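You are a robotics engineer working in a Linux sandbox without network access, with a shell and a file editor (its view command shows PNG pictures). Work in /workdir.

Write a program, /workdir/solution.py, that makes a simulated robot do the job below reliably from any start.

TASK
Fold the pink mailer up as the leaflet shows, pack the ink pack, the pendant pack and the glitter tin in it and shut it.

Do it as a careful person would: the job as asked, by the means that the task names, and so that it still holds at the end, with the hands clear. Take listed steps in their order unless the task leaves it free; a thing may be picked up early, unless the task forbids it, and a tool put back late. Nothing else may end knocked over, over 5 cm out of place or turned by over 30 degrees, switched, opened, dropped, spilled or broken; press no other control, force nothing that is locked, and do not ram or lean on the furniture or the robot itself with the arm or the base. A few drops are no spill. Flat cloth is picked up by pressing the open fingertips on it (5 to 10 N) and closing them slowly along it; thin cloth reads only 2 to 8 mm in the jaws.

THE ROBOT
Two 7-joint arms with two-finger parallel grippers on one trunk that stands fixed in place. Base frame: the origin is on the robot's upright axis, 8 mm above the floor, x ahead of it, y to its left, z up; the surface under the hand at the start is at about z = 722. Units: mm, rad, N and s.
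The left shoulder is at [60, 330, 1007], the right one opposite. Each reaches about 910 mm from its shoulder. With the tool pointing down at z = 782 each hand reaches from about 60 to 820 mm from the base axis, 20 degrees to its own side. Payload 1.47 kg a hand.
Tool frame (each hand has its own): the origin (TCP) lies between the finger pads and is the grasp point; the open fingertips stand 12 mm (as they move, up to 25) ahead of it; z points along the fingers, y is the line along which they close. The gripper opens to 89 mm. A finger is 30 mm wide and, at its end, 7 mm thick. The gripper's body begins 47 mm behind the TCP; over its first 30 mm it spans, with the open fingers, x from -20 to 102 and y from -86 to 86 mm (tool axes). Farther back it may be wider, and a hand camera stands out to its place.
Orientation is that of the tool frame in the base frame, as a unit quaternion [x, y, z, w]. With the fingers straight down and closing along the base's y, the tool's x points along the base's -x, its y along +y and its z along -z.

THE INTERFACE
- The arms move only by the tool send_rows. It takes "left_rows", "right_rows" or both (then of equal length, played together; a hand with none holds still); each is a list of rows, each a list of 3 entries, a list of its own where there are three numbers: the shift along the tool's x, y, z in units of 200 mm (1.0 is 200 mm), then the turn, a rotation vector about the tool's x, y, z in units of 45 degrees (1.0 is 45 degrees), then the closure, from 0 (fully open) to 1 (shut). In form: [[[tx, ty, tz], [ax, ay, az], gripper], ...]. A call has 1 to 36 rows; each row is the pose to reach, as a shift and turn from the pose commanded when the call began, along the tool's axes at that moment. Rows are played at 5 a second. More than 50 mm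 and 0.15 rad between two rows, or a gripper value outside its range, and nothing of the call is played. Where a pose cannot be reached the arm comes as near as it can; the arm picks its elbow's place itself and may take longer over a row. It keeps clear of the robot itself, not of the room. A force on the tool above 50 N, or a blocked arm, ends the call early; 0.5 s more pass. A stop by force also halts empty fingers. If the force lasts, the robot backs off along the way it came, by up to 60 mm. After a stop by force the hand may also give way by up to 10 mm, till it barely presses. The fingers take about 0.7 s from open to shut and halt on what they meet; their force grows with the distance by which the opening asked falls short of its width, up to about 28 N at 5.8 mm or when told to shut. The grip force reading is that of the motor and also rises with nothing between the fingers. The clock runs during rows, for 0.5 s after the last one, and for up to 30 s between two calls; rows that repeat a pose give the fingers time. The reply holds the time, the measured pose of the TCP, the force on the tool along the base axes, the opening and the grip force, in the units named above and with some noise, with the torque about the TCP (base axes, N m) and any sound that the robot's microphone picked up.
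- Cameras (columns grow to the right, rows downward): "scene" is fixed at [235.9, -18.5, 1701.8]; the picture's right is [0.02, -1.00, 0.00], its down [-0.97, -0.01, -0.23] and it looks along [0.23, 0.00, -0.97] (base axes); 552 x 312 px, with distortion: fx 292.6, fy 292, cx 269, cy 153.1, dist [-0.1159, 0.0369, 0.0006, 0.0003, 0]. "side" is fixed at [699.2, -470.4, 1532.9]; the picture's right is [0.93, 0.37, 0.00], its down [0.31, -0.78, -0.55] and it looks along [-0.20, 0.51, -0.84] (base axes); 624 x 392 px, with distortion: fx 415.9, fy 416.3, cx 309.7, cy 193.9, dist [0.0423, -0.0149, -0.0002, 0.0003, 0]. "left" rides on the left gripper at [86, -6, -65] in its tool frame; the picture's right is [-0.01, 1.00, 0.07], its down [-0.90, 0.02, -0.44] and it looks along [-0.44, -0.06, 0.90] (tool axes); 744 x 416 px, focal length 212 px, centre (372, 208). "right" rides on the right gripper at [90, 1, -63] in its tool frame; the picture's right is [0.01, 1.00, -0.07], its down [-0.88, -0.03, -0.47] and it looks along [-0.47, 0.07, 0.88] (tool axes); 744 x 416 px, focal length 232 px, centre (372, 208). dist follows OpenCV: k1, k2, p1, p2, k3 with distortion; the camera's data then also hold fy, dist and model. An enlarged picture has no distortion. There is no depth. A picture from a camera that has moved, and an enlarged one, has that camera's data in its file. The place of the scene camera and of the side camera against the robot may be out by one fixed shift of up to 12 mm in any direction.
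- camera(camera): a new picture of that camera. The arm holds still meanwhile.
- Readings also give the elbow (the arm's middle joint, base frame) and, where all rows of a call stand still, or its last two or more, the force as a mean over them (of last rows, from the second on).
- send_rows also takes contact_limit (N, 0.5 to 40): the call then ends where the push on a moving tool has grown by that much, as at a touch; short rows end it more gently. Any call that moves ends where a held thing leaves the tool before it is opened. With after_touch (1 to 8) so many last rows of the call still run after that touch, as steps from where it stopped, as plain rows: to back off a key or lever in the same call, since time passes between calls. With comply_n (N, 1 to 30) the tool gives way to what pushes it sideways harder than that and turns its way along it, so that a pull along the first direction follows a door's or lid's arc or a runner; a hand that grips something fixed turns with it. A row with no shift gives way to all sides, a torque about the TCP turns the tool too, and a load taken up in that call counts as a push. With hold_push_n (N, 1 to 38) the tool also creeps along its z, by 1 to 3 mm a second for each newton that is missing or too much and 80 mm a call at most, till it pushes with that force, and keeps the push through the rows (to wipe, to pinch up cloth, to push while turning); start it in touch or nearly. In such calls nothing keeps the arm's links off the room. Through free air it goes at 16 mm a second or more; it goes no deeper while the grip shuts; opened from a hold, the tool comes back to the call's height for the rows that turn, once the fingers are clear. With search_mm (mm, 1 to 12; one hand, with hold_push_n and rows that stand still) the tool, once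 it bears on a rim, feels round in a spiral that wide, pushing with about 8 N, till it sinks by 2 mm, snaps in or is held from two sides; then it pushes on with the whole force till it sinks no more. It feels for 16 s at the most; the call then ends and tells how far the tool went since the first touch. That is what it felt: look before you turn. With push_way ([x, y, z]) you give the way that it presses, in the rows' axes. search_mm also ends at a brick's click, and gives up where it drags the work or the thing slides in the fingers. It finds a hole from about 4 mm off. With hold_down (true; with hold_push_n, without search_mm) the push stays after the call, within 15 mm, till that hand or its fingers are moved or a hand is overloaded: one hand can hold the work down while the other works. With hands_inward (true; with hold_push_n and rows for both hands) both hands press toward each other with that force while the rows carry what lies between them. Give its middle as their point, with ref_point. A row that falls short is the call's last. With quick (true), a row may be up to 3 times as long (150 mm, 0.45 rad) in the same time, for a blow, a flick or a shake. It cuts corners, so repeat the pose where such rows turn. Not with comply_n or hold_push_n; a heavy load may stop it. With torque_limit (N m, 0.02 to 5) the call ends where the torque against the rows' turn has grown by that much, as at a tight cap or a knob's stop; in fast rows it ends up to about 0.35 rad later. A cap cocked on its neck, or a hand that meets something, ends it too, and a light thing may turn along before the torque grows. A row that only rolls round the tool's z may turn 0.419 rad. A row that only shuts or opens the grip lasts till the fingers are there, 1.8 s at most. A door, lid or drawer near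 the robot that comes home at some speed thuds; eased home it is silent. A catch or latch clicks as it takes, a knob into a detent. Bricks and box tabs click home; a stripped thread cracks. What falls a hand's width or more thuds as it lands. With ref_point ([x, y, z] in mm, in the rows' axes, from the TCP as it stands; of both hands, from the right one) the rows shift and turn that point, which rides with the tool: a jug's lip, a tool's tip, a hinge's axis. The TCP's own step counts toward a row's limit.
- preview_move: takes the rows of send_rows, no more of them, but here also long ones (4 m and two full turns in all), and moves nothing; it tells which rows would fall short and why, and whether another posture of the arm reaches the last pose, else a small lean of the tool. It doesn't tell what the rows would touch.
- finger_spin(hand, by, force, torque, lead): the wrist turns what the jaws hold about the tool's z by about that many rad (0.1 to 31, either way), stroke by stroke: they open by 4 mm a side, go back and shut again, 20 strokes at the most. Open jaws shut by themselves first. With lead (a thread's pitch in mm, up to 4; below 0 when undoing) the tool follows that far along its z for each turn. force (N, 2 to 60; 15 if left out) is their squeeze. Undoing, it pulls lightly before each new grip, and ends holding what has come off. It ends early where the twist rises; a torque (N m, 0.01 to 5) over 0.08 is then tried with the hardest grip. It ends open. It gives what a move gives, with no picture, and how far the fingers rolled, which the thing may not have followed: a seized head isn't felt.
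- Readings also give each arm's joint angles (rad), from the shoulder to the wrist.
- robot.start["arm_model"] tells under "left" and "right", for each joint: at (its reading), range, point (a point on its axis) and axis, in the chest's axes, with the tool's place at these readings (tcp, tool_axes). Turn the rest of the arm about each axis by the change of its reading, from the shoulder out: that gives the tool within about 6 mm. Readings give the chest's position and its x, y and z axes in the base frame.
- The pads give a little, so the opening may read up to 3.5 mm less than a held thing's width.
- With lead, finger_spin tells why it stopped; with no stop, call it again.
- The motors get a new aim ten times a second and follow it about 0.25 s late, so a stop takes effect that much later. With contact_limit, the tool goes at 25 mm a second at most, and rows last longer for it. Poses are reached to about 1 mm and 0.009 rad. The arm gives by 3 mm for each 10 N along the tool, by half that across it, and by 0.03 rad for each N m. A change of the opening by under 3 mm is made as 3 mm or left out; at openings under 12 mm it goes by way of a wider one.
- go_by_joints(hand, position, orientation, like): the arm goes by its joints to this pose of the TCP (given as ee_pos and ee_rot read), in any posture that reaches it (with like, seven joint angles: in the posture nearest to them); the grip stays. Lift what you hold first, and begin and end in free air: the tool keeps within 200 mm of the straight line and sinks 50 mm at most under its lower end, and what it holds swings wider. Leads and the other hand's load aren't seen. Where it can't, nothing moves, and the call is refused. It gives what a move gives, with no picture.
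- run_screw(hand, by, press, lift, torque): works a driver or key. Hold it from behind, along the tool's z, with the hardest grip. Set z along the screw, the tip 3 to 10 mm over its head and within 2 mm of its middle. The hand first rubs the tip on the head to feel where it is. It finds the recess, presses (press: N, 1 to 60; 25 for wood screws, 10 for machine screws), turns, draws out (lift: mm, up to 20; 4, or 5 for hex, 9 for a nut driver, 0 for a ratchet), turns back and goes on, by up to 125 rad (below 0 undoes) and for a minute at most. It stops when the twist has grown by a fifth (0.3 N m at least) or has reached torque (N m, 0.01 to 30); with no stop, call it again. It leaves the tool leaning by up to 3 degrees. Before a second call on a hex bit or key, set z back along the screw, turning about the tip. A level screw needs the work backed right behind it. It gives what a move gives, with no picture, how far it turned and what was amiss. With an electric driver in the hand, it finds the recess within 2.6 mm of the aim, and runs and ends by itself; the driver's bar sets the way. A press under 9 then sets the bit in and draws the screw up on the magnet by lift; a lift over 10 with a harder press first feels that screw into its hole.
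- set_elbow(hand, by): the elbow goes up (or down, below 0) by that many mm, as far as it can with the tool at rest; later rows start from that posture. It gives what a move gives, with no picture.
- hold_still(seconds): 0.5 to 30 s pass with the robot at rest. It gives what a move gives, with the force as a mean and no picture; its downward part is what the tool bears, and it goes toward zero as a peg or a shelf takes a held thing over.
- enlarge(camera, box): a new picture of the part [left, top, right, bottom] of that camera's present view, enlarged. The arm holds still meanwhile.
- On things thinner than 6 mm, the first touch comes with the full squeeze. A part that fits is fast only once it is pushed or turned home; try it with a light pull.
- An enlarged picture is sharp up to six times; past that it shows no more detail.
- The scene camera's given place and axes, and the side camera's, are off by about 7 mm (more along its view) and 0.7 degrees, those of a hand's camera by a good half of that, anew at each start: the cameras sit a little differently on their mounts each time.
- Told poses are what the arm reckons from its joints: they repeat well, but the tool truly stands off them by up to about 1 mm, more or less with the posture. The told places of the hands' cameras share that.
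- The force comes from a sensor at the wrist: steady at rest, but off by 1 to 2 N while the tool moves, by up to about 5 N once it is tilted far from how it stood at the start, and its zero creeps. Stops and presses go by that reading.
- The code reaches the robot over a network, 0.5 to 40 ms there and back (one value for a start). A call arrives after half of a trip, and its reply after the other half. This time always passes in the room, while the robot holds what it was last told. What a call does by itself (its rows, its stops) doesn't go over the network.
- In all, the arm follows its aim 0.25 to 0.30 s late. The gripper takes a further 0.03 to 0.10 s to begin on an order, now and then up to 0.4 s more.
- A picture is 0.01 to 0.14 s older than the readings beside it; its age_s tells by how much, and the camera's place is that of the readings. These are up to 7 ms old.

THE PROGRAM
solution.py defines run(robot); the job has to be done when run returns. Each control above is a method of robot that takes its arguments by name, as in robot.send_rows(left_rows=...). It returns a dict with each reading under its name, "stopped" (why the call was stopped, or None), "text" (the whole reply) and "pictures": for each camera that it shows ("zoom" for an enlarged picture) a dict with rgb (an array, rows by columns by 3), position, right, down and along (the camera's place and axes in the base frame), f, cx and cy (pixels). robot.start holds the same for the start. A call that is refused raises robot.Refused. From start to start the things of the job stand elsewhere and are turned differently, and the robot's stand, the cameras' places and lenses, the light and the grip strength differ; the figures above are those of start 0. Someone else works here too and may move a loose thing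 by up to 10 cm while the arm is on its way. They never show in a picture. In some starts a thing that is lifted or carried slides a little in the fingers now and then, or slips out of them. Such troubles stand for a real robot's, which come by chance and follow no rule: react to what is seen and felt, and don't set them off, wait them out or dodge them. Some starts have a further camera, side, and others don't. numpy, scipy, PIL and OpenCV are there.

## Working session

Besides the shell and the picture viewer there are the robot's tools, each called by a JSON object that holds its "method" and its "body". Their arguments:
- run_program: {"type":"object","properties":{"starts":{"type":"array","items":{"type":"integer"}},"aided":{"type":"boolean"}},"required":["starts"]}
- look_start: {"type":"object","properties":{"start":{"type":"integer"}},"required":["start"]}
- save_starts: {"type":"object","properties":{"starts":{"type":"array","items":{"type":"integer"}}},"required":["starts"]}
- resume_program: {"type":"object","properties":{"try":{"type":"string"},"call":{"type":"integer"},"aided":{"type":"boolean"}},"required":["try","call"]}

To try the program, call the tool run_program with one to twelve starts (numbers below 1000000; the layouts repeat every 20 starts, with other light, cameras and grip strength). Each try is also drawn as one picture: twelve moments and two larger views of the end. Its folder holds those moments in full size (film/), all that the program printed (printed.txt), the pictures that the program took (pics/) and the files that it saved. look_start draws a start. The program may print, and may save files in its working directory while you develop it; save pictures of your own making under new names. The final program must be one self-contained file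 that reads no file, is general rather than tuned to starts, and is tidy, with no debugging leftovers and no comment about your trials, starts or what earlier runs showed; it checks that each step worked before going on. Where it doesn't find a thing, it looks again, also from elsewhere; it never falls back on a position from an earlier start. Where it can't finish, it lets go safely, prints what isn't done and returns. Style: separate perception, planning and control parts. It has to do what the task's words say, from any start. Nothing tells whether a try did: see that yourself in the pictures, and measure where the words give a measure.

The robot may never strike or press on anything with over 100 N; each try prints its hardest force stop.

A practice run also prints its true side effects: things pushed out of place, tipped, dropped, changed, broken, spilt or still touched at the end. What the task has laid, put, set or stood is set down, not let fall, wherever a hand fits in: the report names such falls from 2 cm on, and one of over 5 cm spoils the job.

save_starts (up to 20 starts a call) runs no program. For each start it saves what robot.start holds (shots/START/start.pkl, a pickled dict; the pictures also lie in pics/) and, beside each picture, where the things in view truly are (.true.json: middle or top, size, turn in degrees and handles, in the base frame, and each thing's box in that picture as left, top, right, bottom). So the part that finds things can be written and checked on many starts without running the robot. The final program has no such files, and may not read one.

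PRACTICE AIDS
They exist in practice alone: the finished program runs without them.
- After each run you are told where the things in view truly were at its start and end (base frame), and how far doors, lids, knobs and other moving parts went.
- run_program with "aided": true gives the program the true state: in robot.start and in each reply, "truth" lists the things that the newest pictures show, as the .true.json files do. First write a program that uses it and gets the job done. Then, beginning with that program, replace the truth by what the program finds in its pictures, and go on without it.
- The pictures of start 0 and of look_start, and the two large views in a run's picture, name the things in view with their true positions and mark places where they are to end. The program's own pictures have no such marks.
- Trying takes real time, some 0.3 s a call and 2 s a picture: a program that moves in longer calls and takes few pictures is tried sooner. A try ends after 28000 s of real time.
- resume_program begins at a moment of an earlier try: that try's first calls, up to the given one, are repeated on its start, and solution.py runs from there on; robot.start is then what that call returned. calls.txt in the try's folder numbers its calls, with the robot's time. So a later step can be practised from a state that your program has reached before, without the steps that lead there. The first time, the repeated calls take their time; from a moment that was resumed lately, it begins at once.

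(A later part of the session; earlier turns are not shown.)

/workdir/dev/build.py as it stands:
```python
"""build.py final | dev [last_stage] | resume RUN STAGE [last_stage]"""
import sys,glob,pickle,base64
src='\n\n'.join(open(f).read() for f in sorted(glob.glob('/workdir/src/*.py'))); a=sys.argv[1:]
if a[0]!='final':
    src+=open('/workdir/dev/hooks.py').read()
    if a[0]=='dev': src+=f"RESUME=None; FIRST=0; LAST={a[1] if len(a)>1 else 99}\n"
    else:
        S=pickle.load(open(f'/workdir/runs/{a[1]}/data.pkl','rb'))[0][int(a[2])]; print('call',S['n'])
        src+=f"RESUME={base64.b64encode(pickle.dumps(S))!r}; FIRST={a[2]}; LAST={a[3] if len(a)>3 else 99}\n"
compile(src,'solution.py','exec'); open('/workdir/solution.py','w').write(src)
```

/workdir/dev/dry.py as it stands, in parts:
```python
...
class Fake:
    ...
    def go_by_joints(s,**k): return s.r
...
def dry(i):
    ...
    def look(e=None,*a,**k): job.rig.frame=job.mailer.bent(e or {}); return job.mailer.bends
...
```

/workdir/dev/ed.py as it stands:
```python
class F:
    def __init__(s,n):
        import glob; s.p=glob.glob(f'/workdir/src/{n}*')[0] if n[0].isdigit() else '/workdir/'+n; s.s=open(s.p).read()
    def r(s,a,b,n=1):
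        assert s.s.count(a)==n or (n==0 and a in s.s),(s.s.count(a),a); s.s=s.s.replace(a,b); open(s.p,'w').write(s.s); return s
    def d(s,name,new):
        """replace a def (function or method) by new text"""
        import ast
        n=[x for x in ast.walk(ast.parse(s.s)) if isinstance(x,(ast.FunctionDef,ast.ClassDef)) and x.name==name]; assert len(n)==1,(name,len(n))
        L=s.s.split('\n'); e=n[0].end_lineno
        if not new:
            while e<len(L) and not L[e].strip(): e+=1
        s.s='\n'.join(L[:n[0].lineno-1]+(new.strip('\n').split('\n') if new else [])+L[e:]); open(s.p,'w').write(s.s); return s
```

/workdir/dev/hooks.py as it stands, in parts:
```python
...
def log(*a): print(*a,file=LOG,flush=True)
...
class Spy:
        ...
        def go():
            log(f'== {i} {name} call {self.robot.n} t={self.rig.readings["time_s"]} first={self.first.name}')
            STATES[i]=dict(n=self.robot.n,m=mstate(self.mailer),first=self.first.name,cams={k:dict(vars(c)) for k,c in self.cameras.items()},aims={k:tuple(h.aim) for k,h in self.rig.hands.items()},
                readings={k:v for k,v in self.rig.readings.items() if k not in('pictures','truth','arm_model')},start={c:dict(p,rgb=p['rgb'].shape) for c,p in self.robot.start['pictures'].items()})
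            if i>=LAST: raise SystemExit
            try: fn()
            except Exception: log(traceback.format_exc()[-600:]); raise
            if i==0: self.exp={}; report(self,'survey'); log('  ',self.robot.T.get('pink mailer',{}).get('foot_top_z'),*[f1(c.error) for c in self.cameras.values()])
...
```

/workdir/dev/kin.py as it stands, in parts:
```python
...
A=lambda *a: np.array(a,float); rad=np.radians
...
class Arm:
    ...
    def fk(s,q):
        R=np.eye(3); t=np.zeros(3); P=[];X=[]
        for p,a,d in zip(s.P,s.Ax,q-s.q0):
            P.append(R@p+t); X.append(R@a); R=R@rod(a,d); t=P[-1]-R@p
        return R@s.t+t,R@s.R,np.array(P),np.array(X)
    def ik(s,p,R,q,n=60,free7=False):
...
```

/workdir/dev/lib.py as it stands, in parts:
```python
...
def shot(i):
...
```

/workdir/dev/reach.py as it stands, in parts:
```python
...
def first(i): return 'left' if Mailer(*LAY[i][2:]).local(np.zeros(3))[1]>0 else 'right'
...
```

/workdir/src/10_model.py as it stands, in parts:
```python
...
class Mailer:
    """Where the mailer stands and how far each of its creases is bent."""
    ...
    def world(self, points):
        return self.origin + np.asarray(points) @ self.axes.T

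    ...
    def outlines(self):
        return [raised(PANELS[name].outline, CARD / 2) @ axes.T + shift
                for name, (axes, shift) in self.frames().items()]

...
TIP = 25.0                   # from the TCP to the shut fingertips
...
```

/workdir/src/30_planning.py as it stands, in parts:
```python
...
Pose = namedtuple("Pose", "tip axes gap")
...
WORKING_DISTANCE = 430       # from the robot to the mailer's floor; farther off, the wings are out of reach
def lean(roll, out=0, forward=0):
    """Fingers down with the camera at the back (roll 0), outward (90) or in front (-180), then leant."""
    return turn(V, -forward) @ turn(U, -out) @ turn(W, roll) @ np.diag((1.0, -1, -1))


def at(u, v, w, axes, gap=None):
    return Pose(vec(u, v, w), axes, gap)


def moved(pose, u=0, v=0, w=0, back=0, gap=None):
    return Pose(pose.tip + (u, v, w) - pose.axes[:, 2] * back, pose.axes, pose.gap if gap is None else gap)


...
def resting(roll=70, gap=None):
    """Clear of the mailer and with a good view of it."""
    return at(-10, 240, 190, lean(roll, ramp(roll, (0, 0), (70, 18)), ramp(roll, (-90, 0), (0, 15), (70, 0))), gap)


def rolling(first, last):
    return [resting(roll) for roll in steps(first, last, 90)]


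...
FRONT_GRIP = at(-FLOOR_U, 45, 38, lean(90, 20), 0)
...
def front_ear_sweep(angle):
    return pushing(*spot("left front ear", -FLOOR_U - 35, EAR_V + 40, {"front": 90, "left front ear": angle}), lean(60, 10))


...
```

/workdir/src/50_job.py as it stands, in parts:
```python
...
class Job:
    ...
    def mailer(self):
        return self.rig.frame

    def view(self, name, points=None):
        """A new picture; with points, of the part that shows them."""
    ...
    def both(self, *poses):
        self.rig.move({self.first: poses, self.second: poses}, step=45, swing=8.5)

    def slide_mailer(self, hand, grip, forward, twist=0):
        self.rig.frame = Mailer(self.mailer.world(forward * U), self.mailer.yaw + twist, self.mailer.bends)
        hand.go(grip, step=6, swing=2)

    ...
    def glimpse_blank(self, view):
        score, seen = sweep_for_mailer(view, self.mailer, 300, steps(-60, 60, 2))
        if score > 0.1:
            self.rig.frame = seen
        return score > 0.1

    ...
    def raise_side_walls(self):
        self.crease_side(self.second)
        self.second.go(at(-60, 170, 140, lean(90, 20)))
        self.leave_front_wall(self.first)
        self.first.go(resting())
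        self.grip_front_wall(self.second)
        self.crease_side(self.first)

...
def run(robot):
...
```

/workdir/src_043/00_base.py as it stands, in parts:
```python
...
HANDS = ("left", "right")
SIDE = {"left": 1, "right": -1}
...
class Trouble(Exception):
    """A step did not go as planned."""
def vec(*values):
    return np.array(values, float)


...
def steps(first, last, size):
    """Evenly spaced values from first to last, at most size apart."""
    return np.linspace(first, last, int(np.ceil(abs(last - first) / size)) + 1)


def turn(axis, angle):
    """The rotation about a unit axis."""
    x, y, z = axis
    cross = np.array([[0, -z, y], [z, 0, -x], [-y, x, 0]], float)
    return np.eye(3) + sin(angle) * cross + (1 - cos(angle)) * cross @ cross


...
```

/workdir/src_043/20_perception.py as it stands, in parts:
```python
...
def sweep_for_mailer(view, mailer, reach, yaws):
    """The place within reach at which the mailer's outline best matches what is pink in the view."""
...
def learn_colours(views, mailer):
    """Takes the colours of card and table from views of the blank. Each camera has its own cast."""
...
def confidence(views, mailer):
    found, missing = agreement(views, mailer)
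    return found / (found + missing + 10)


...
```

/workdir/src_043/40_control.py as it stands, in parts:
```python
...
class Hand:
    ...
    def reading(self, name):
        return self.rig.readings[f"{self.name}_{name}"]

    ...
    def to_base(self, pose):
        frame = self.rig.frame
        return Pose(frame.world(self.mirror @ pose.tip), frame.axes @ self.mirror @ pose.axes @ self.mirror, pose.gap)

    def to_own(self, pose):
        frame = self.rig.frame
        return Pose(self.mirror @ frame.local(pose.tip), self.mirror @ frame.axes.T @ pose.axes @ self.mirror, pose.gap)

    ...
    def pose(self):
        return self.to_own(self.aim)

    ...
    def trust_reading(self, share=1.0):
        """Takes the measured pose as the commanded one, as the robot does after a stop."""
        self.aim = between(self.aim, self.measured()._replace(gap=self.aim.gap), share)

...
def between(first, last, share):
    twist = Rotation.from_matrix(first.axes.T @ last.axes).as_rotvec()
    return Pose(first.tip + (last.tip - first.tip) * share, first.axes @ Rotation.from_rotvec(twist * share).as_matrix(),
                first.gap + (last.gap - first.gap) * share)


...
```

```bash
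cd /workdir/dev; cat flips.py sw.py; python3 flips.py 046; cat ../runs/046_start52/q.txt | head -2; python3 - <<'EOF'
import pickle
S,D=pickle.load(open('/workdir/runs/046_start52/data.pkl','rb')); print({k:v for k,v in S[0]['readings'].items() if 'joint' in k or 'pos' in k})
EOF
head -8 ../runs/046_start52/calls.txt; cat kin.py
```

```text
import glob,sys,numpy as np
for f in sorted(glob.glob(f'/workdir/runs/{sys.argv[1]}*/q.txt')):
    last=np.ones(2); out=[]; lo=[]
    for l in open(f):
        w=l.split(); q=np.degrees(np.array(w[-14:],float)).reshape(2,7); s=np.sign(q[:,5])
        for k in np.flatnonzero(s!=last): out.append(f"{w[0]} {w[1]} {'lr'[k]} {q[k].round().astype(int)}")
        last=s; lo.append((abs(q[:,5]).min().round(),w[0],w[1]))
    print(f[14:25],*out,min(lo),sep=' | ')
from arms import *
last=np.zeros(2)
for l in open(f'/workdir/runs/{sys.argv[1]}/q.txt'):
    w=l.split(); q=np.array(w[-14:],float); g=[segs(h,x)[1] for h,x in zip(HANDS,(q[:7],q[7:]))]; s=np.array([swivel(h,*x) for h,x in zip(HANDS,g)])
    if abs(s-last).max()>15: print(w[0],w[1][:14],*s.round().astype(int),'q7',*np.degrees(q[[6,13]]).round().astype(int),end=' | '); last=s
046_start41 | 212 finish_roll l [ 98  19 -56 158   6 -10  32] | 220 lock_second_side l [102  13 -62 155   6   2  29] | (np.float64(1.0), '52', 'push_front_wall')
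046_start43 | 53 push_front_wall l [-36 -10  96 166  -8  -2  75] | 54 push_front_wall l [-19  14  53 148 -65  13  99] | 195 finish_roll l [-67 -22 106 160  -3  -4  55] | 202 grip_side_wall l [-60 -14  97 159  -5   5  50] | 217 finish_roll r [ 90  21 -56 149 -34  -6  67] | 224 lock_second_side r [ 71  11 -36 148 -27   6  56] | (np.float64(1.0), '274', 'find_things')
046_start45 | 188 start_roll l [-73  37 103 164  24  -9 -10] | 191 finish_roll l [ 90  13 -44 147 -16  12  64] | 216 finish_roll r [-69 -20  94 164 -34 -12  64] | 223 lock_second_side r [-38  -7  61 163 -33   3  57] | 386 shut_lid l [ 123  -76 -120  149  -52  -24   77] | 401 shut_lid l [ 90 -50 -66 139 -34  59 118] | (np.float64(2.0), '212', 'pinch_side_wall')
046_start51 | 110 fold_back_ear r [-61  42  73 163  15 -16  53] | 111 fold_back_ear r [-125   26  142  160    2   35   90] | 189 finish_roll r [ 55  20   3 132 137 -25 -79] | 211 finish_roll l [117  11 -76 163  -2  -1  43] | 221 lock_second_side l [137  13 -93 166   3   0  39] | 227 find_things r [ 59 -39 -28 127 -18  89  39] | (np.float64(0.0), '212', 'pinch_side_wall')
046_start52 | (np.float64(70.0), '10', 'find_blank')
046_start53 | 190 finish_roll l [ 42  27  14 118 137 -34 -79] | 231 find_things l [ 63 -32 -31 119 -16  89  47] | (np.float64(3.0), '146', 'crease_side')
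046_start54 | 109 fold_back_ear r [-55  37  64 162 -10 -18  80] | 110 fold_back_ear r [-109   31  126  158  -15   34  107] | 188 finish_roll r [ 49  23   9 127 137 -29 -79] | (np.float64(0.0), '108', 'fold_back_ear')
046_start55 | 146 crease_side l [ 17  16  36 146  11  -4 150] | 148 crease_side l [ 35  17  18 140   7   4 156] | 190 finish_roll l [ 61  38  -3 100 155 -40 -82] | 231 find_things l [ 30 -27   2 123   1  84  51] | 420 shut_lid l [ 137  -69 -129  138  -68  -33   99] | 434 shut_lid l [ 94 -40 -71 136 -27  53 113] | (np.float64(2.0), '188', 'start_roll')
046_start56 | 133 fold_back_ear r [-70  41  74 162   6  -7  53] | 134 fold_back_ear r [-124   29  135  159   -4   38   87] | 194 finish_roll l [116  23 -54 160  50  -7  17] | 199 grip_side_wall l [136  23 -78 160  49   7  12] | 226 finish_roll r [-60 -32 126 152  97   0 -24] | 231 lock_second_side r [-40 -31 101 158  64  13   3] | 319 2.498 r [   0  -28    5  162 -158  -35  126] | (np.float64(0.0), '226', 'finish_roll')
046_start57 | 109 fold_back_ear l [-35  39  68 140  62  -8  35] | 111 fold_back_ear l [-38 -27  69 145  57  47  72] | 210 finish_roll r [ 16   4  -6 160 -33  -3  32] | 228 find_things r [ 61 -22 -53 108 -18  86  -1] | 407 shut_lid l [-41  56  97 106 131 -70 -42] | (np.float64(0.0), '212', 'pinch_side_wall')
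046_start58 | (np.float64(7.0), '94', 'raise_back_wall')
046_start59 | 186 start_roll l [-54  30  87 151  45  -8 -27] | 188 finish_roll l [ 70  14 -33 144 -19  10  58] | 193 finish_roll l [ 87  23 -52 145 -34  -1  75] | 194 finish_roll l [ 90  21 -55 146 -34   1  75] | 211 finish_roll r [ 75  16 -55 147 -72  -3  96] | 218 lock_second_side r [ 54   7 -30 150 -40   8  63] | 391 shut_lid l [ 112  -87 -112  145  -36   -6   58] | 400 shut_lid l [  86  -99 -125  153  -52    4   35] | (np.float64(0.0), '185', 'start_roll')
4 find_blank -2.41 -1.936 0.548 2.042 1.532 2.632 3.063 0.15 -0.613 0.487 2.436 0.269 1.244 -0.874
5 find_blank -2.409 -1.932 0.552 2.042 1.532 2.634 3.063 0.15 -0.613 0.485 2.438 0.269 1.244 -0.876
{'left_ee_pos': [484.7, 326.4, 983.4], 'left_joint angles': [-1.363, -0.518, 1.18, 2.14, 0.504, 1.257, 2.738], 'right_ee_pos': [517.4, -78.2, 1076.1], 'right_joint angles': [0.244, 0.159, 0.29, 1.543, -0.045, 1.445, -2.608], 'chest position': [0.0, 0.0, 1007.0]}
1 0.0 s enlarge
2 0.1 s enlarge
3 0.1 s enlarge
4 3.4 s send_rows
5 4.3 s set_elbow
6 5.0 s send_rows
7 6.0 s set_elbow
8 6.7 s send_rows
import numpy as np,pickle,json
from scipy.spatial.transform import Rotation as Rot
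A=lambda *a: np.array(a,float); rad=np.radians
def rod(a,t):
    K=np.array([[0,-a[2],a[1]],[a[2],0,-a[0]],[-a[1],a[0],0]]); return np.eye(3)+np.sin(t)*K+(1-np.cos(t))*K@K
def rot(axis,deg):
    axis=np.array(axis,float); return rod(axis/np.linalg.norm(axis),rad(deg))
def frame(z,x):
    z=np.array(z,float); z/=np.linalg.norm(z); x=np.array(x,float); x=x-z*(x@z); x/=np.linalg.norm(x)
    return np.c_[x,np.cross(z,x),z]
def DN(deg): return frame([0,0,-1],[np.cos(rad(deg)),np.sin(rad(deg)),0])
class Arm:
    def __init__(s,start,h):
        m=start['arm_model'][h]; s.q0=A(*m['at']); s.lim=np.array(m['range']); s.P=np.array(m['point'])+start['chest position']; s.Ax=np.array(m['axis']); s.Ax/=np.linalg.norm(s.Ax,axis=1)[:,None]
        s.t=A(*m['tcp'])+start['chest position']; s.R=np.array(m['tool_axes']).T
    def fk(s,q):
        R=np.eye(3); t=np.zeros(3); P=[];X=[]
        for p,a,d in zip(s.P,s.Ax,q-s.q0):
            P.append(R@p+t); X.append(R@a); R=R@rod(a,d); t=P[-1]-R@p
        return R@s.t+t,R@s.R,np.array(P),np.array(X)
    def ik(s,p,R,q,n=60,free7=False):
        q=q.copy()
        for i in range(n):
            t,Rt,P,X=s.fk(q); e=np.r_[(p-t)/300,Rot.from_matrix(R@Rt.T).as_rotvec()]
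            err=np.linalg.norm(e)
            if err<1e-3: break
            J=np.r_[np.cross(X,t-P).T/300,X.T]
            q+=J.T@np.linalg.solve(J@J.T+1e-3*np.eye(6),e*min(1,.15/err))
            k=6 if free7 else 7
            q[:k]=np.clip(q,*s.lim.T)[:k]
        return q,err
def layouts():
    for i in range(20):
        st=pickle.load(open(f'/workdir/shots/{i}/start.pkl','rb'))
        m=[t for t in json.load(open(f'/workdir/shots/{i}/pics/000_scene.true.json'))['things'] if t['name']=='pink mailer'][0]
        yield i,st,A(*m['centre'][:2],m['foot_top_z'][0]),m['yaw']+90
```

{"method": "save_starts", "body": {"starts": [100,101,102,103,104,105,106,107,108,109,110,111,112,113,114,115,116,117,118,119]}}

```text
shots/100: start.pkl, pics/000_scene.true.json, pics/000_right.true.json, pics/000_left.true.json, pics/000_side.true.json
shots/101: start.pkl, pics/000_scene.true.json, pics/000_right.true.json, pics/000_left.true.json, pics/000_side.true.json
shots/102: start.pkl, pics/000_scene.true.json, pics/000_right.true.json, pics/000_left.true.json, pics/000_side.true.json
shots/103: start.pkl, pics/000_scene.true.json, pics/000_right.true.json, pics/000_left.true.json, pics/000_side.true.json
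shots/104: start.pkl, pics/000_scene.true.json, pics/000_right.true.json, pics/000_left.true.json, pics/000_side.true.json
shots/105: start.pkl, pics/000_scene.true.json, pics/000_right.true.json, pics/000_left.true.json, pics/000_side.true.json
shots/106: start.pkl, pics/000_scene.true.json, pics/000_right.true.json, pics/000_left.true.json, pics/000_side.true.json
shots/107: start.pkl, pics/000_scene.true.json, pics/000_right.true.json, pics/000_left.true.json, pics/000_side.true.json
shots/108: start.pkl, pics/000_scene.true.json, pics/000_right.true.json, pics/000_left.true.json, pics/000_side.true.json
shots/109: start.pkl, pics/000_scene.true.json, pics/000_right.true.json, pics/000_left.true.json, pics/000_side.true.json
shots/110: start.pkl, pics/000_scene.true.json, pics/000_right.true.json, pics/000_left.true.json, pics/000_side.true.json
shots/111: start.pkl, pics/000_scene.true.json, pics/000_right.true.json, pics/000_left.true.json, pics/000_side.true.json
shots/112: start.pkl, pics/000_scene.true.json, pics/000_right.true.json, pics/000_left.true.json, pics/000_side.true.json
shots/113: start.pkl, pics/000_scene.true.json, pics/000_right.true.json, pics/000_left.true.json, pics/000_side.true.json
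shots/114: start.pkl, pics/000_scene.true.json, pics/000_right.true.json, pics/000_left.true.json, pics/000_side.true.json
shots/115: start.pkl, pics/000_scene.true.json, pics/000_right.true.json, pics/000_left.true.json, pics/000_side.true.json
shots/116: start.pkl, pics/000_scene.true.json, pics/000_right.true.json, pics/000_left.true.json, pics/000_side.true.json
shots/117: start.pkl, pics/000_scene.true.json, pics/000_right.true.json, pics/000_left.true.json, pics/000_side.true.json
shots/118: start.pkl, pics/000_scene.true.json, pics/000_right.true.json, pics/000_left.true.json, pics/000_side.true.json
shots/119: start.pkl, pics/000_scene.true.json, pics/000_right.true.json, pics/000_left.true.json, pics/000_side.true.json
```

{"method": "save_starts", "body": {"starts": [132,152,172,192,212,138,158,178,198,218,137,157,177,197,135,155,175,136,156,176]}}

```text
shots/132: start.pkl, pics/000_scene.true.json, pics/000_right.true.json, pics/000_left.true.json, pics/000_side.true.json
shots/152: start.pkl, pics/000_scene.true.json, pics/000_right.true.json, pics/000_left.true.json, pics/000_side.true.json
shots/172: start.pkl, pics/000_scene.true.json, pics/000_right.true.json, pics/000_left.true.json, pics/000_side.true.json
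shots/192: start.pkl, pics/000_scene.true.json, pics/000_right.true.json, pics/000_left.true.json, pics/000_side.true.json
shots/212: start.pkl, pics/000_scene.true.json, pics/000_right.true.json, pics/000_left.true.json, pics/000_side.true.json
shots/138: start.pkl, pics/000_scene.true.json, pics/000_right.true.json, pics/000_left.true.json, pics/000_side.true.json
shots/158: start.pkl, pics/000_scene.true.json, pics/000_right.true.json, pics/000_left.true.json, pics/000_side.true.json
shots/178: start.pkl, pics/000_scene.true.json, pics/000_right.true.json, pics/000_left.true.json, pics/000_side.true.json
shots/198: start.pkl, pics/000_scene.true.json, pics/000_right.true.json, pics/000_left.true.json, pics/000_side.true.json
shots/218: start.pkl, pics/000_scene.true.json, pics/000_right.true.json, pics/000_left.true.json, pics/000_side.true.json
shots/137: start.pkl, pics/000_scene.true.json, pics/000_right.true.json, pics/000_left.true.json, pics/000_side.true.json
shots/157: start.pkl, pics/000_scene.true.json, pics/000_right.true.json, pics/000_left.true.json, pics/000_side.true.json
shots/177: start.pkl, pics/000_scene.true.json, pics/000_right.true.json, pics/000_left.true.json, pics/000_side.true.json
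shots/197: start.pkl, pics/000_scene.true.json, pics/000_right.true.json, pics/000_left.true.json, pics/000_side.true.json
shots/135: start.pkl, pics/000_scene.true.json, pics/000_right.true.json, pics/000_left.true.json, pics/000_side.true.json
shots/155: start.pkl, pics/000_scene.true.json, pics/000_right.true.json, pics/000_left.true.json, pics/000_side.true.json
shots/175: start.pkl, pics/000_scene.true.json, pics/000_right.true.json, pics/000_left.true.json, pics/000_side.true.json
shots/136: start.pkl, pics/000_scene.true.json, pics/000_right.true.json, pics/000_left.true.json, pics/000_side.true.json
shots/156: start.pkl, pics/000_scene.true.json, pics/000_right.true.json, pics/000_left.true.json, pics/000_side.true.json
shots/176: start.pkl, pics/000_scene.true.json, pics/000_right.true.json, pics/000_left.true.json, pics/000_side.true.json
```

```bash
cd /workdir/dev; cat > g.py <<'EOF'
from lib import *
import os
ids=sorted(map(int,os.listdir('/workdir/shots')),key=lambda i:(i%20,i)); seen={}
for i in ids:
    st,vs,T,M=shot(i); q=[st[h+'_joint angles'] for h in HANDS]
    g=(vec(*st['left_ee_pos'])+st['right_ee_pos'])/2-W*295
    s,m=sweep_for_mailer(vs[0],Mailer(g,0),300,steps(-60,60,2)); bad=np.linalg.norm((m.origin-M.origin)[:2])>30 or abs(m.yaw-M.yaw)>3
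    key=(tuple(M.origin[:2]),M.yaw); odd=[h for h,x in zip(HANDS,q) if x[6]>0 or x[0]<0]
    if key not in seen or odd or bad: print(i,M.origin,M.yaw,*[f"{h[0]} {np.round(st[h+'_ee_pos'])} {np.round(st[h+'_joint angles'],1)} el {np.round(st[h+'_elbow'])}" for h in odd],*(['BAD %.2f'%s,(m.origin-M.origin).round(),m.yaw-M.yaw] if bad else []))
    seen[key]=1
print(np.round(st['arm_model']['left']['range'],2).tolist())
EOF
python3 g.py
```

```text
0 [375.  10. 722.] -11.0
1 [401.  -6. 728.] -6.0
101 [401.  -6. 728.] -6.0 r [ 589. -249.  974.] [-0.9  0.5  1.3  1.7 -0.5  1.3 -2.6] el [ 201. -423. 1252.]
2 [429. -29. 736.] 4.0
3 [425.  29. 730.] 5.0
4 [388.  39. 726.] -9.0
5 [405. -71. 735.] -1.0
6 [397.  66. 736.] 0.0
7 [ 442. -100.  734.] -2.0 r [ 586. -296.  968.] [-1.   0.5  1.3  1.8 -0.5  1.3 -2.7] el [ 186. -440. 1253.]
8 [439. -40. 722.] 15.0
28 [439. -40. 722.] 15.0 BAD 0.14 [-73. 149. -18.] -17.0
9 [450.  20. 731.] -9.0 r [ 628. -207.  982.] [-0.6  0.6  1.1  1.5 -0.6  1.4 -2.6] el [ 247. -400. 1228.]
109 [450.  20. 731.] -9.0 r [ 618. -223.  968.] [-0.7  0.6  1.2  1.6 -0.6  1.3 -2.6] el [ 235. -411. 1233.]
10 [432.  64. 737.] -14.0
11 [370.  21. 721.] -3.0
12 [407. 116. 735.] -19.0 BAD 0.21 [-52.  16. -14.] 13.0
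32 [407. 116. 735.] -19.0 BAD 0.32 [ -4.  35. -27.] -1.0
132 [407. 116. 735.] -19.0 l [ 463.  294. 1041.] [-1.2 -0.6  1.   2.1  0.5  1.4  2.8] el [  51.  184. 1266.]
13 [475. -31. 735.] 11.0
33 [475. -31. 735.] 11.0 r [ 566. -237.  983.] [-1.   0.5  1.4  1.8 -0.5  1.3 -2.6] el [ 182. -420. 1263.]
14 [390.  30. 726.] -5.0
15 [459. -84. 723.] 21.0
35 [459. -84. 723.] 21.0 r [ 590. -221.  961.] [-0.8  0.6  1.2  1.7 -0.5  1.3 -2.6] el [ 213. -416. 1248.]
175 [459. -84. 723.] 21.0 r [ 606. -248.  976.] [-0.8  0.6  1.2  1.6 -0.6  1.3 -2.6] el [ 216. -421. 1244.]
16 [356.  -7. 723.] -1.0
17 [ 429. -114.  731.] 12.0
137 [ 429. -114.  731.] 12.0 BAD 0.22 [-11. 142.  13.] -20.0
177 [ 429. -114.  731.] 12.0 l [598. 200. 983.] [-0.2  0.3  0.5  1.6 -0.1  1.2 -2.8] el [ 193.  329. 1273.] BAD 0.14 [-16. 100.  -9.] -4.0
197 [ 429. -114.  731.] 12.0 BAD 0.15 [-51.  17. -38.] -12.0
18 [420.  79. 727.] -34.0
178 [420.  79. 727.] -35.0
19 [446. -35. 735.] 2.0
39 [446. -35. 735.] 2.0 BAD 0.16 [-52. 142. -29.] 18.0
119 [446. -35. 735.] 2.0 l [540. 160. 973.] [-0.1  0.1  0.5  1.9 -0.1  1.1 -2.8] el [ 150.  315. 1290.] BAD 0.36 [ 18.  28. -23.] 0.0
[[-3.05, 3.05], [-2.02, 2.06], [-3.05, 3.05], [-0.05, 3.16], [-3.05, 3.05], [-1.66, 3.11], [-3.05, 3.05]]
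```

```bash
cd /workdir/dev; cat > g.py <<'EOF'
from lib import *
import kin
def test(run,lay,h,n):
    st,vs,T,M=shot(lay); A=kin.Arm(st,h); mi=np.diag((1,SIDE[h],1.))
    q=np.array([l for l in open(f'/workdir/runs/{run}/q.txt') if 'lock_second_side' in l][-1].split()[-14:],float).reshape(2,7)[HANDS.index(h)]
    out=[]
    for P in POSES:
        qq=q.copy(); a=resting(0,0)
        for s in np.linspace(0,1,15):
            p=between(a,P._replace(gap=0),s); R=M.axes@mi@p.axes@mi; t=M.world(mi@p.tip)-R[:,2]*25; qq,e=A.ik(t,R,qq)
        q2,e2=A.ik(t,R,np.array([1,-.35,-.5,2.1,-.15,1.3,.5]),200)
        ps=np.array([A.fk(qq+(q2-qq)*s)[0] for s in np.linspace(0,1,30)])
        out.append('dev%3.0f sink%3.0f q6 %4.0f>%3.0f%s'%(np.linalg.norm(ps-t,axis=1).max(),t[2]-ps[:,2].min(),np.degrees(qq[5]),np.degrees(q2[5]),'!' if max(e,e2)>.01 else ' '))
    print(run[-2:],*out,sep='|')
POSES=[at(-10,260,340,lean(0)),at(20,260,340,lean(0,0,30)),at(100,280,340,lean(0,0,45)),at(150,280,340,lean(0,0,60)),at(200,300,340,lean(0,0,70))]
test('046_start54',14,'right',0); test('046_start51',11,'right',0); test('046_start53',13,'left',0); test('046_start55',15,'left',0)
EOF
python3 g.py; python3 dry.py a all 420,79,-18 420,79,-15 380,110,-15 380,-110,15 380,-80,-15| grep -oE "^\S+|near[^;]*;" | tr '\n' ' ' | grep -oE "\S+ near[^;]*;"
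```

```text
54|dev348 sink  3 q6  -83> 88!|dev271 sink  0 q6  -59> 65 |dev199 sink  0 q6  -41> 41 |dev129 sink  0 q6  -21> 16 |dev 99 sink  0 q6   13> 14 
51|dev347 sink  4 q6  -82> 89!|dev270 sink  0 q6  -59> 66 |dev196 sink  0 q6  -42> 41 |dev122 sink  0 q6  -22> 13 |dev 95 sink  0 q6   14> 15 
53|dev361 sink  3 q6  -87> 86 |dev273 sink  0 q6  -60> 61 |dev206 sink -0 q6  -43> 39 |dev150 sink -0 q6  -32> 21 |dev154 sink 23 q6  -36> 18 
55|dev351 sink  0 q6  -84> 85!|dev296 sink  0 q6  -69> 70 |dev251 sink  3 q6  -60> 55 |dev224 sink 18 q6  -57> 44 |dev215 sink 46 q6  -57> 39 
raise_front_wall:131 near 157@380,-110,15S 157@380,110,-15S 171@12S;
raise_front_wall:134 near 148@380,-110,15S 148@380,110,-15S 169@12S;
raise_front_wall:140 near 155@380,-80,-15F;
lift_front_edge:146 near 162@380,-110,15S 162@380,110,-15S 174@12S;
lift_front_edge:147 near 162@380,110,-15S 162@380,-110,15S 174@12S;
lift_front_edge:151 near 163@380,-110,15S 163@380,110,-15S;
lift_front_edge:154 near 166@380,-110,15S 166@380,110,-15S;
lift_front_edge:156 near 154@380,-110,15S 154@380,110,-15S 168@12S;
push_front_wall:161 near 157@380,-80,-15F;
attempt:169 near 169@380,-80,-15F;
leave_front_wall:180 near 169@380,-80,-15F;
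fold_front_ear:240 near 125@380,-80,-15F 162@16S 173@6S +2;
fold_front_ear:241 near 124@380,-80,-15F 162@16S 173@6S +2;
raise_side_walls:251 near 169@380,-80,-15F;
attempt:260 near 163@18F;
attempt:262 near 161@18F;
attempt:264 near 117@380,-80,-15F 171@0F;
attempt:265 near 120@380,-80,-15F 154@18F 172@0F;
start_roll:301 near 117@380,-80,-15F 172@0F;
start_roll:302 near 122@380,-80,-15F;
bring_alongside:397 near 116@380,-80,-15F 167@16S 174@0F;
set_in:411 near 120@380,-80,-15F 163@16S 174@6S;
```

```bash
cd /workdir; cat > /tmp/e.py <<'EOF'
exec(open('/workdir/dev/ed.py').read())
p=F('30')
p.r('''WORKING_DISTANCE = 430       # from the robot to the mailer's floor; farther off, the wings are out of reach
''','''WORKING_DISTANCE = (400, 430)    # from the robot to the mailer's floor, so that the arms reach all of it
WORKING_YAW = 15

# These two are given in the base frame: out of the scene camera's way, and in line with the forearm.
STANDBY = Pose(vec(400, 310, 1010), np.diag((1.0, -1, -1)), None)
STRAIGHT_WRIST = Pose(vec(540, 300, 1070), turn(V, -58) @ STANDBY.axes, None)
POSTURE = [1.0, -0.35, -0.55, 2.1, -0.15, 1.3, 0.5]      # elbow up, and room to roll either way
''')
c=F('40')
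c.d('unwind','''
    def about_trunk(self, pose):
        """A pose that is given in the base frame, with y toward the hand's own side."""
        return self.to_own(Pose(self.mirror @ pose.tip, self.mirror @ pose.axes @ self.mirror, pose.gap))

    def take_posture(self, pose):
        """Goes to the pose by the joints, in the posture for which all moves are planned."""
        for shift in (0, 40, -40):
            goal = self.to_base(moved(pose, u=shift, w=abs(shift)))
            with suppress(self.rig.robot.Refused):
                self.rig.readings = self.rig.robot.go_by_joints(
                    hand=self.name, position=(goal.tip - goal.axes[:, 2] * TIP).tolist(),
                    orientation=Rotation.from_matrix(goal.axes).as_quat().tolist(), like=POSTURE)
                self.trust_reading()
                return
        self.go(pose)

    def unwind(self):
        """Turns a wrist back that has flipped over, since that shortens the arm's reach."""
        if self.reading("joint angles")[5] < 0:
            self.go(moved(self.pose, w=120), self.about_trunk(STRAIGHT_WRIST))
            self.take_posture(self.pose)
            self.go(moved(resting(0), w=120))
''')
j=F('50')
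j.d('find_blank','''
    def find_blank(self):
        """Gives views of the blank from several places; looks again if they don't agree on it."""
        self.rig.frame = Mailer((self.first.aim.tip + self.second.aim.tip) / 2 - W * 270, 0)
        views = [self.view(name) for name in HANDS]
        for hand in self.rig.hands.values():
            hand.take_posture(hand.about_trunk(STANDBY))
        for _ in range(3):
            self.glimpse_blank(self.view("scene"))
            self.both(moved(resting(0), w=50))
            middle = [self.view(name) for name in self.cameras]
            self.both(resting())
            views += middle + [self.view(name) for name in self.cameras]
            if self.glimpse_blank(views[-3]):
                views.append(self.view("scene", np.vstack(self.mailer.outlines())))
                learn_colours([views[-4], *middle[1:]], self.mailer)
                found = calibrate(views, self.mailer, 30)
                if min(confidence([view], found) for view in views[2:]) > 0.4:
                    self.rig.frame = found
                    return views
            self.both(*(moved(pose, w=50) for pose in rolling(70, -60)))
            views = [self.view(name) for name in HANDS]
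        raise Trouble("the cameras don't show the blank")
''')
F('10').d('is_near','')
j.r('''        self.slide_mailer(hand, FRONT_GRIP, np.clip(WORKING_DISTANCE - self.mailer.origin[0], -70, 0))
''','''        distance = self.mailer.origin[0]
        self.slide_mailer(hand, FRONT_GRIP, np.clip(np.clip(distance, *WORKING_DISTANCE) - distance, -70, 25))
''')
j.r('''    def raise_side_walls(self):
''','''    def raise_side_walls(self):
        excess = self.mailer.yaw - np.clip(self.mailer.yaw, -WORKING_YAW, WORKING_YAW)
        if excess:
            self.second.go(resting())
            self.slide_mailer(self.first, FRONT_GRIP, 0, -excess)
            self.look()
''')
j.r("hand.go(*path[4:], *path[-2:6:-1], step=14)","hand.go(*path[4:], step=14)\n        hand.go(*path[-2:6:-1], step=14)")
j.r("hand.go(*path, *(front_ear_sweep(angle) for angle in steps(160, 85, 15)), step=14)","hand.go(*path, step=14)\n        hand.go(*(front_ear_sweep(angle) for angle in steps(160, 85, 15)), step=14)")
F('dev/dry.py').r("    def go_by_joints(s,**k): return s.r","    def go_by_joints(s,hand,position,orientation,**k): s.r=dict(s.r,**{hand+'_ee_pos':position,hand+'_ee_rot':orientation}); return s.r")
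F('dev/hooks.py').r("def _spot(",'''def _cal(views,m,hs,_f=calibrate):
    r=_f(views,m,hs); log('  CAL',*['%.2f'%confidence([v],r) for v in views]); return r
calibrate=_cal
def _spot(''')
EOF
python3 /tmp/e.py; (cd dev; python3 dry.py c 18 | head -8; python3 - <<'EOF'
import glob,json
best={}
for f in glob.glob('/workdir/shots/*/pics/*.true.json'):
    for t in json.load(open(f))['things']:
        if 'foot_top_z' in t and t['foot_top_z'][1]>880: best.setdefault(t['name'],[]).append((t['centre'][0],t['centre'][1],t['foot_top_z'][1]))
import numpy as np
for k,v in best.items(): v=np.array(v); print(k,v.min(0),v.max(0))
EOF
); python3 dev/build.py dev 6
```

```text
251 calls 506.10000000000014 s right
attempt:171 l knuck:FW
attempt:210 r knuck:RLW
slide_mailer:71 r knuck:FW knuck:RFE knuck:RIW knuck:ROW knuck:RWT
start_roll:311 r cam:RLW
lock_first_side:289 l knuck:L knuck:LLW
finish_roll:314 r cam:RLW
pinch_side_wall:330 r knuck:RFE
resin bottle [ 725. -559.  883.] [ 725. -559.  883.]
```

```bash
cd /workdir; python3 dev/build.py dev
```

```text
(no output)
```

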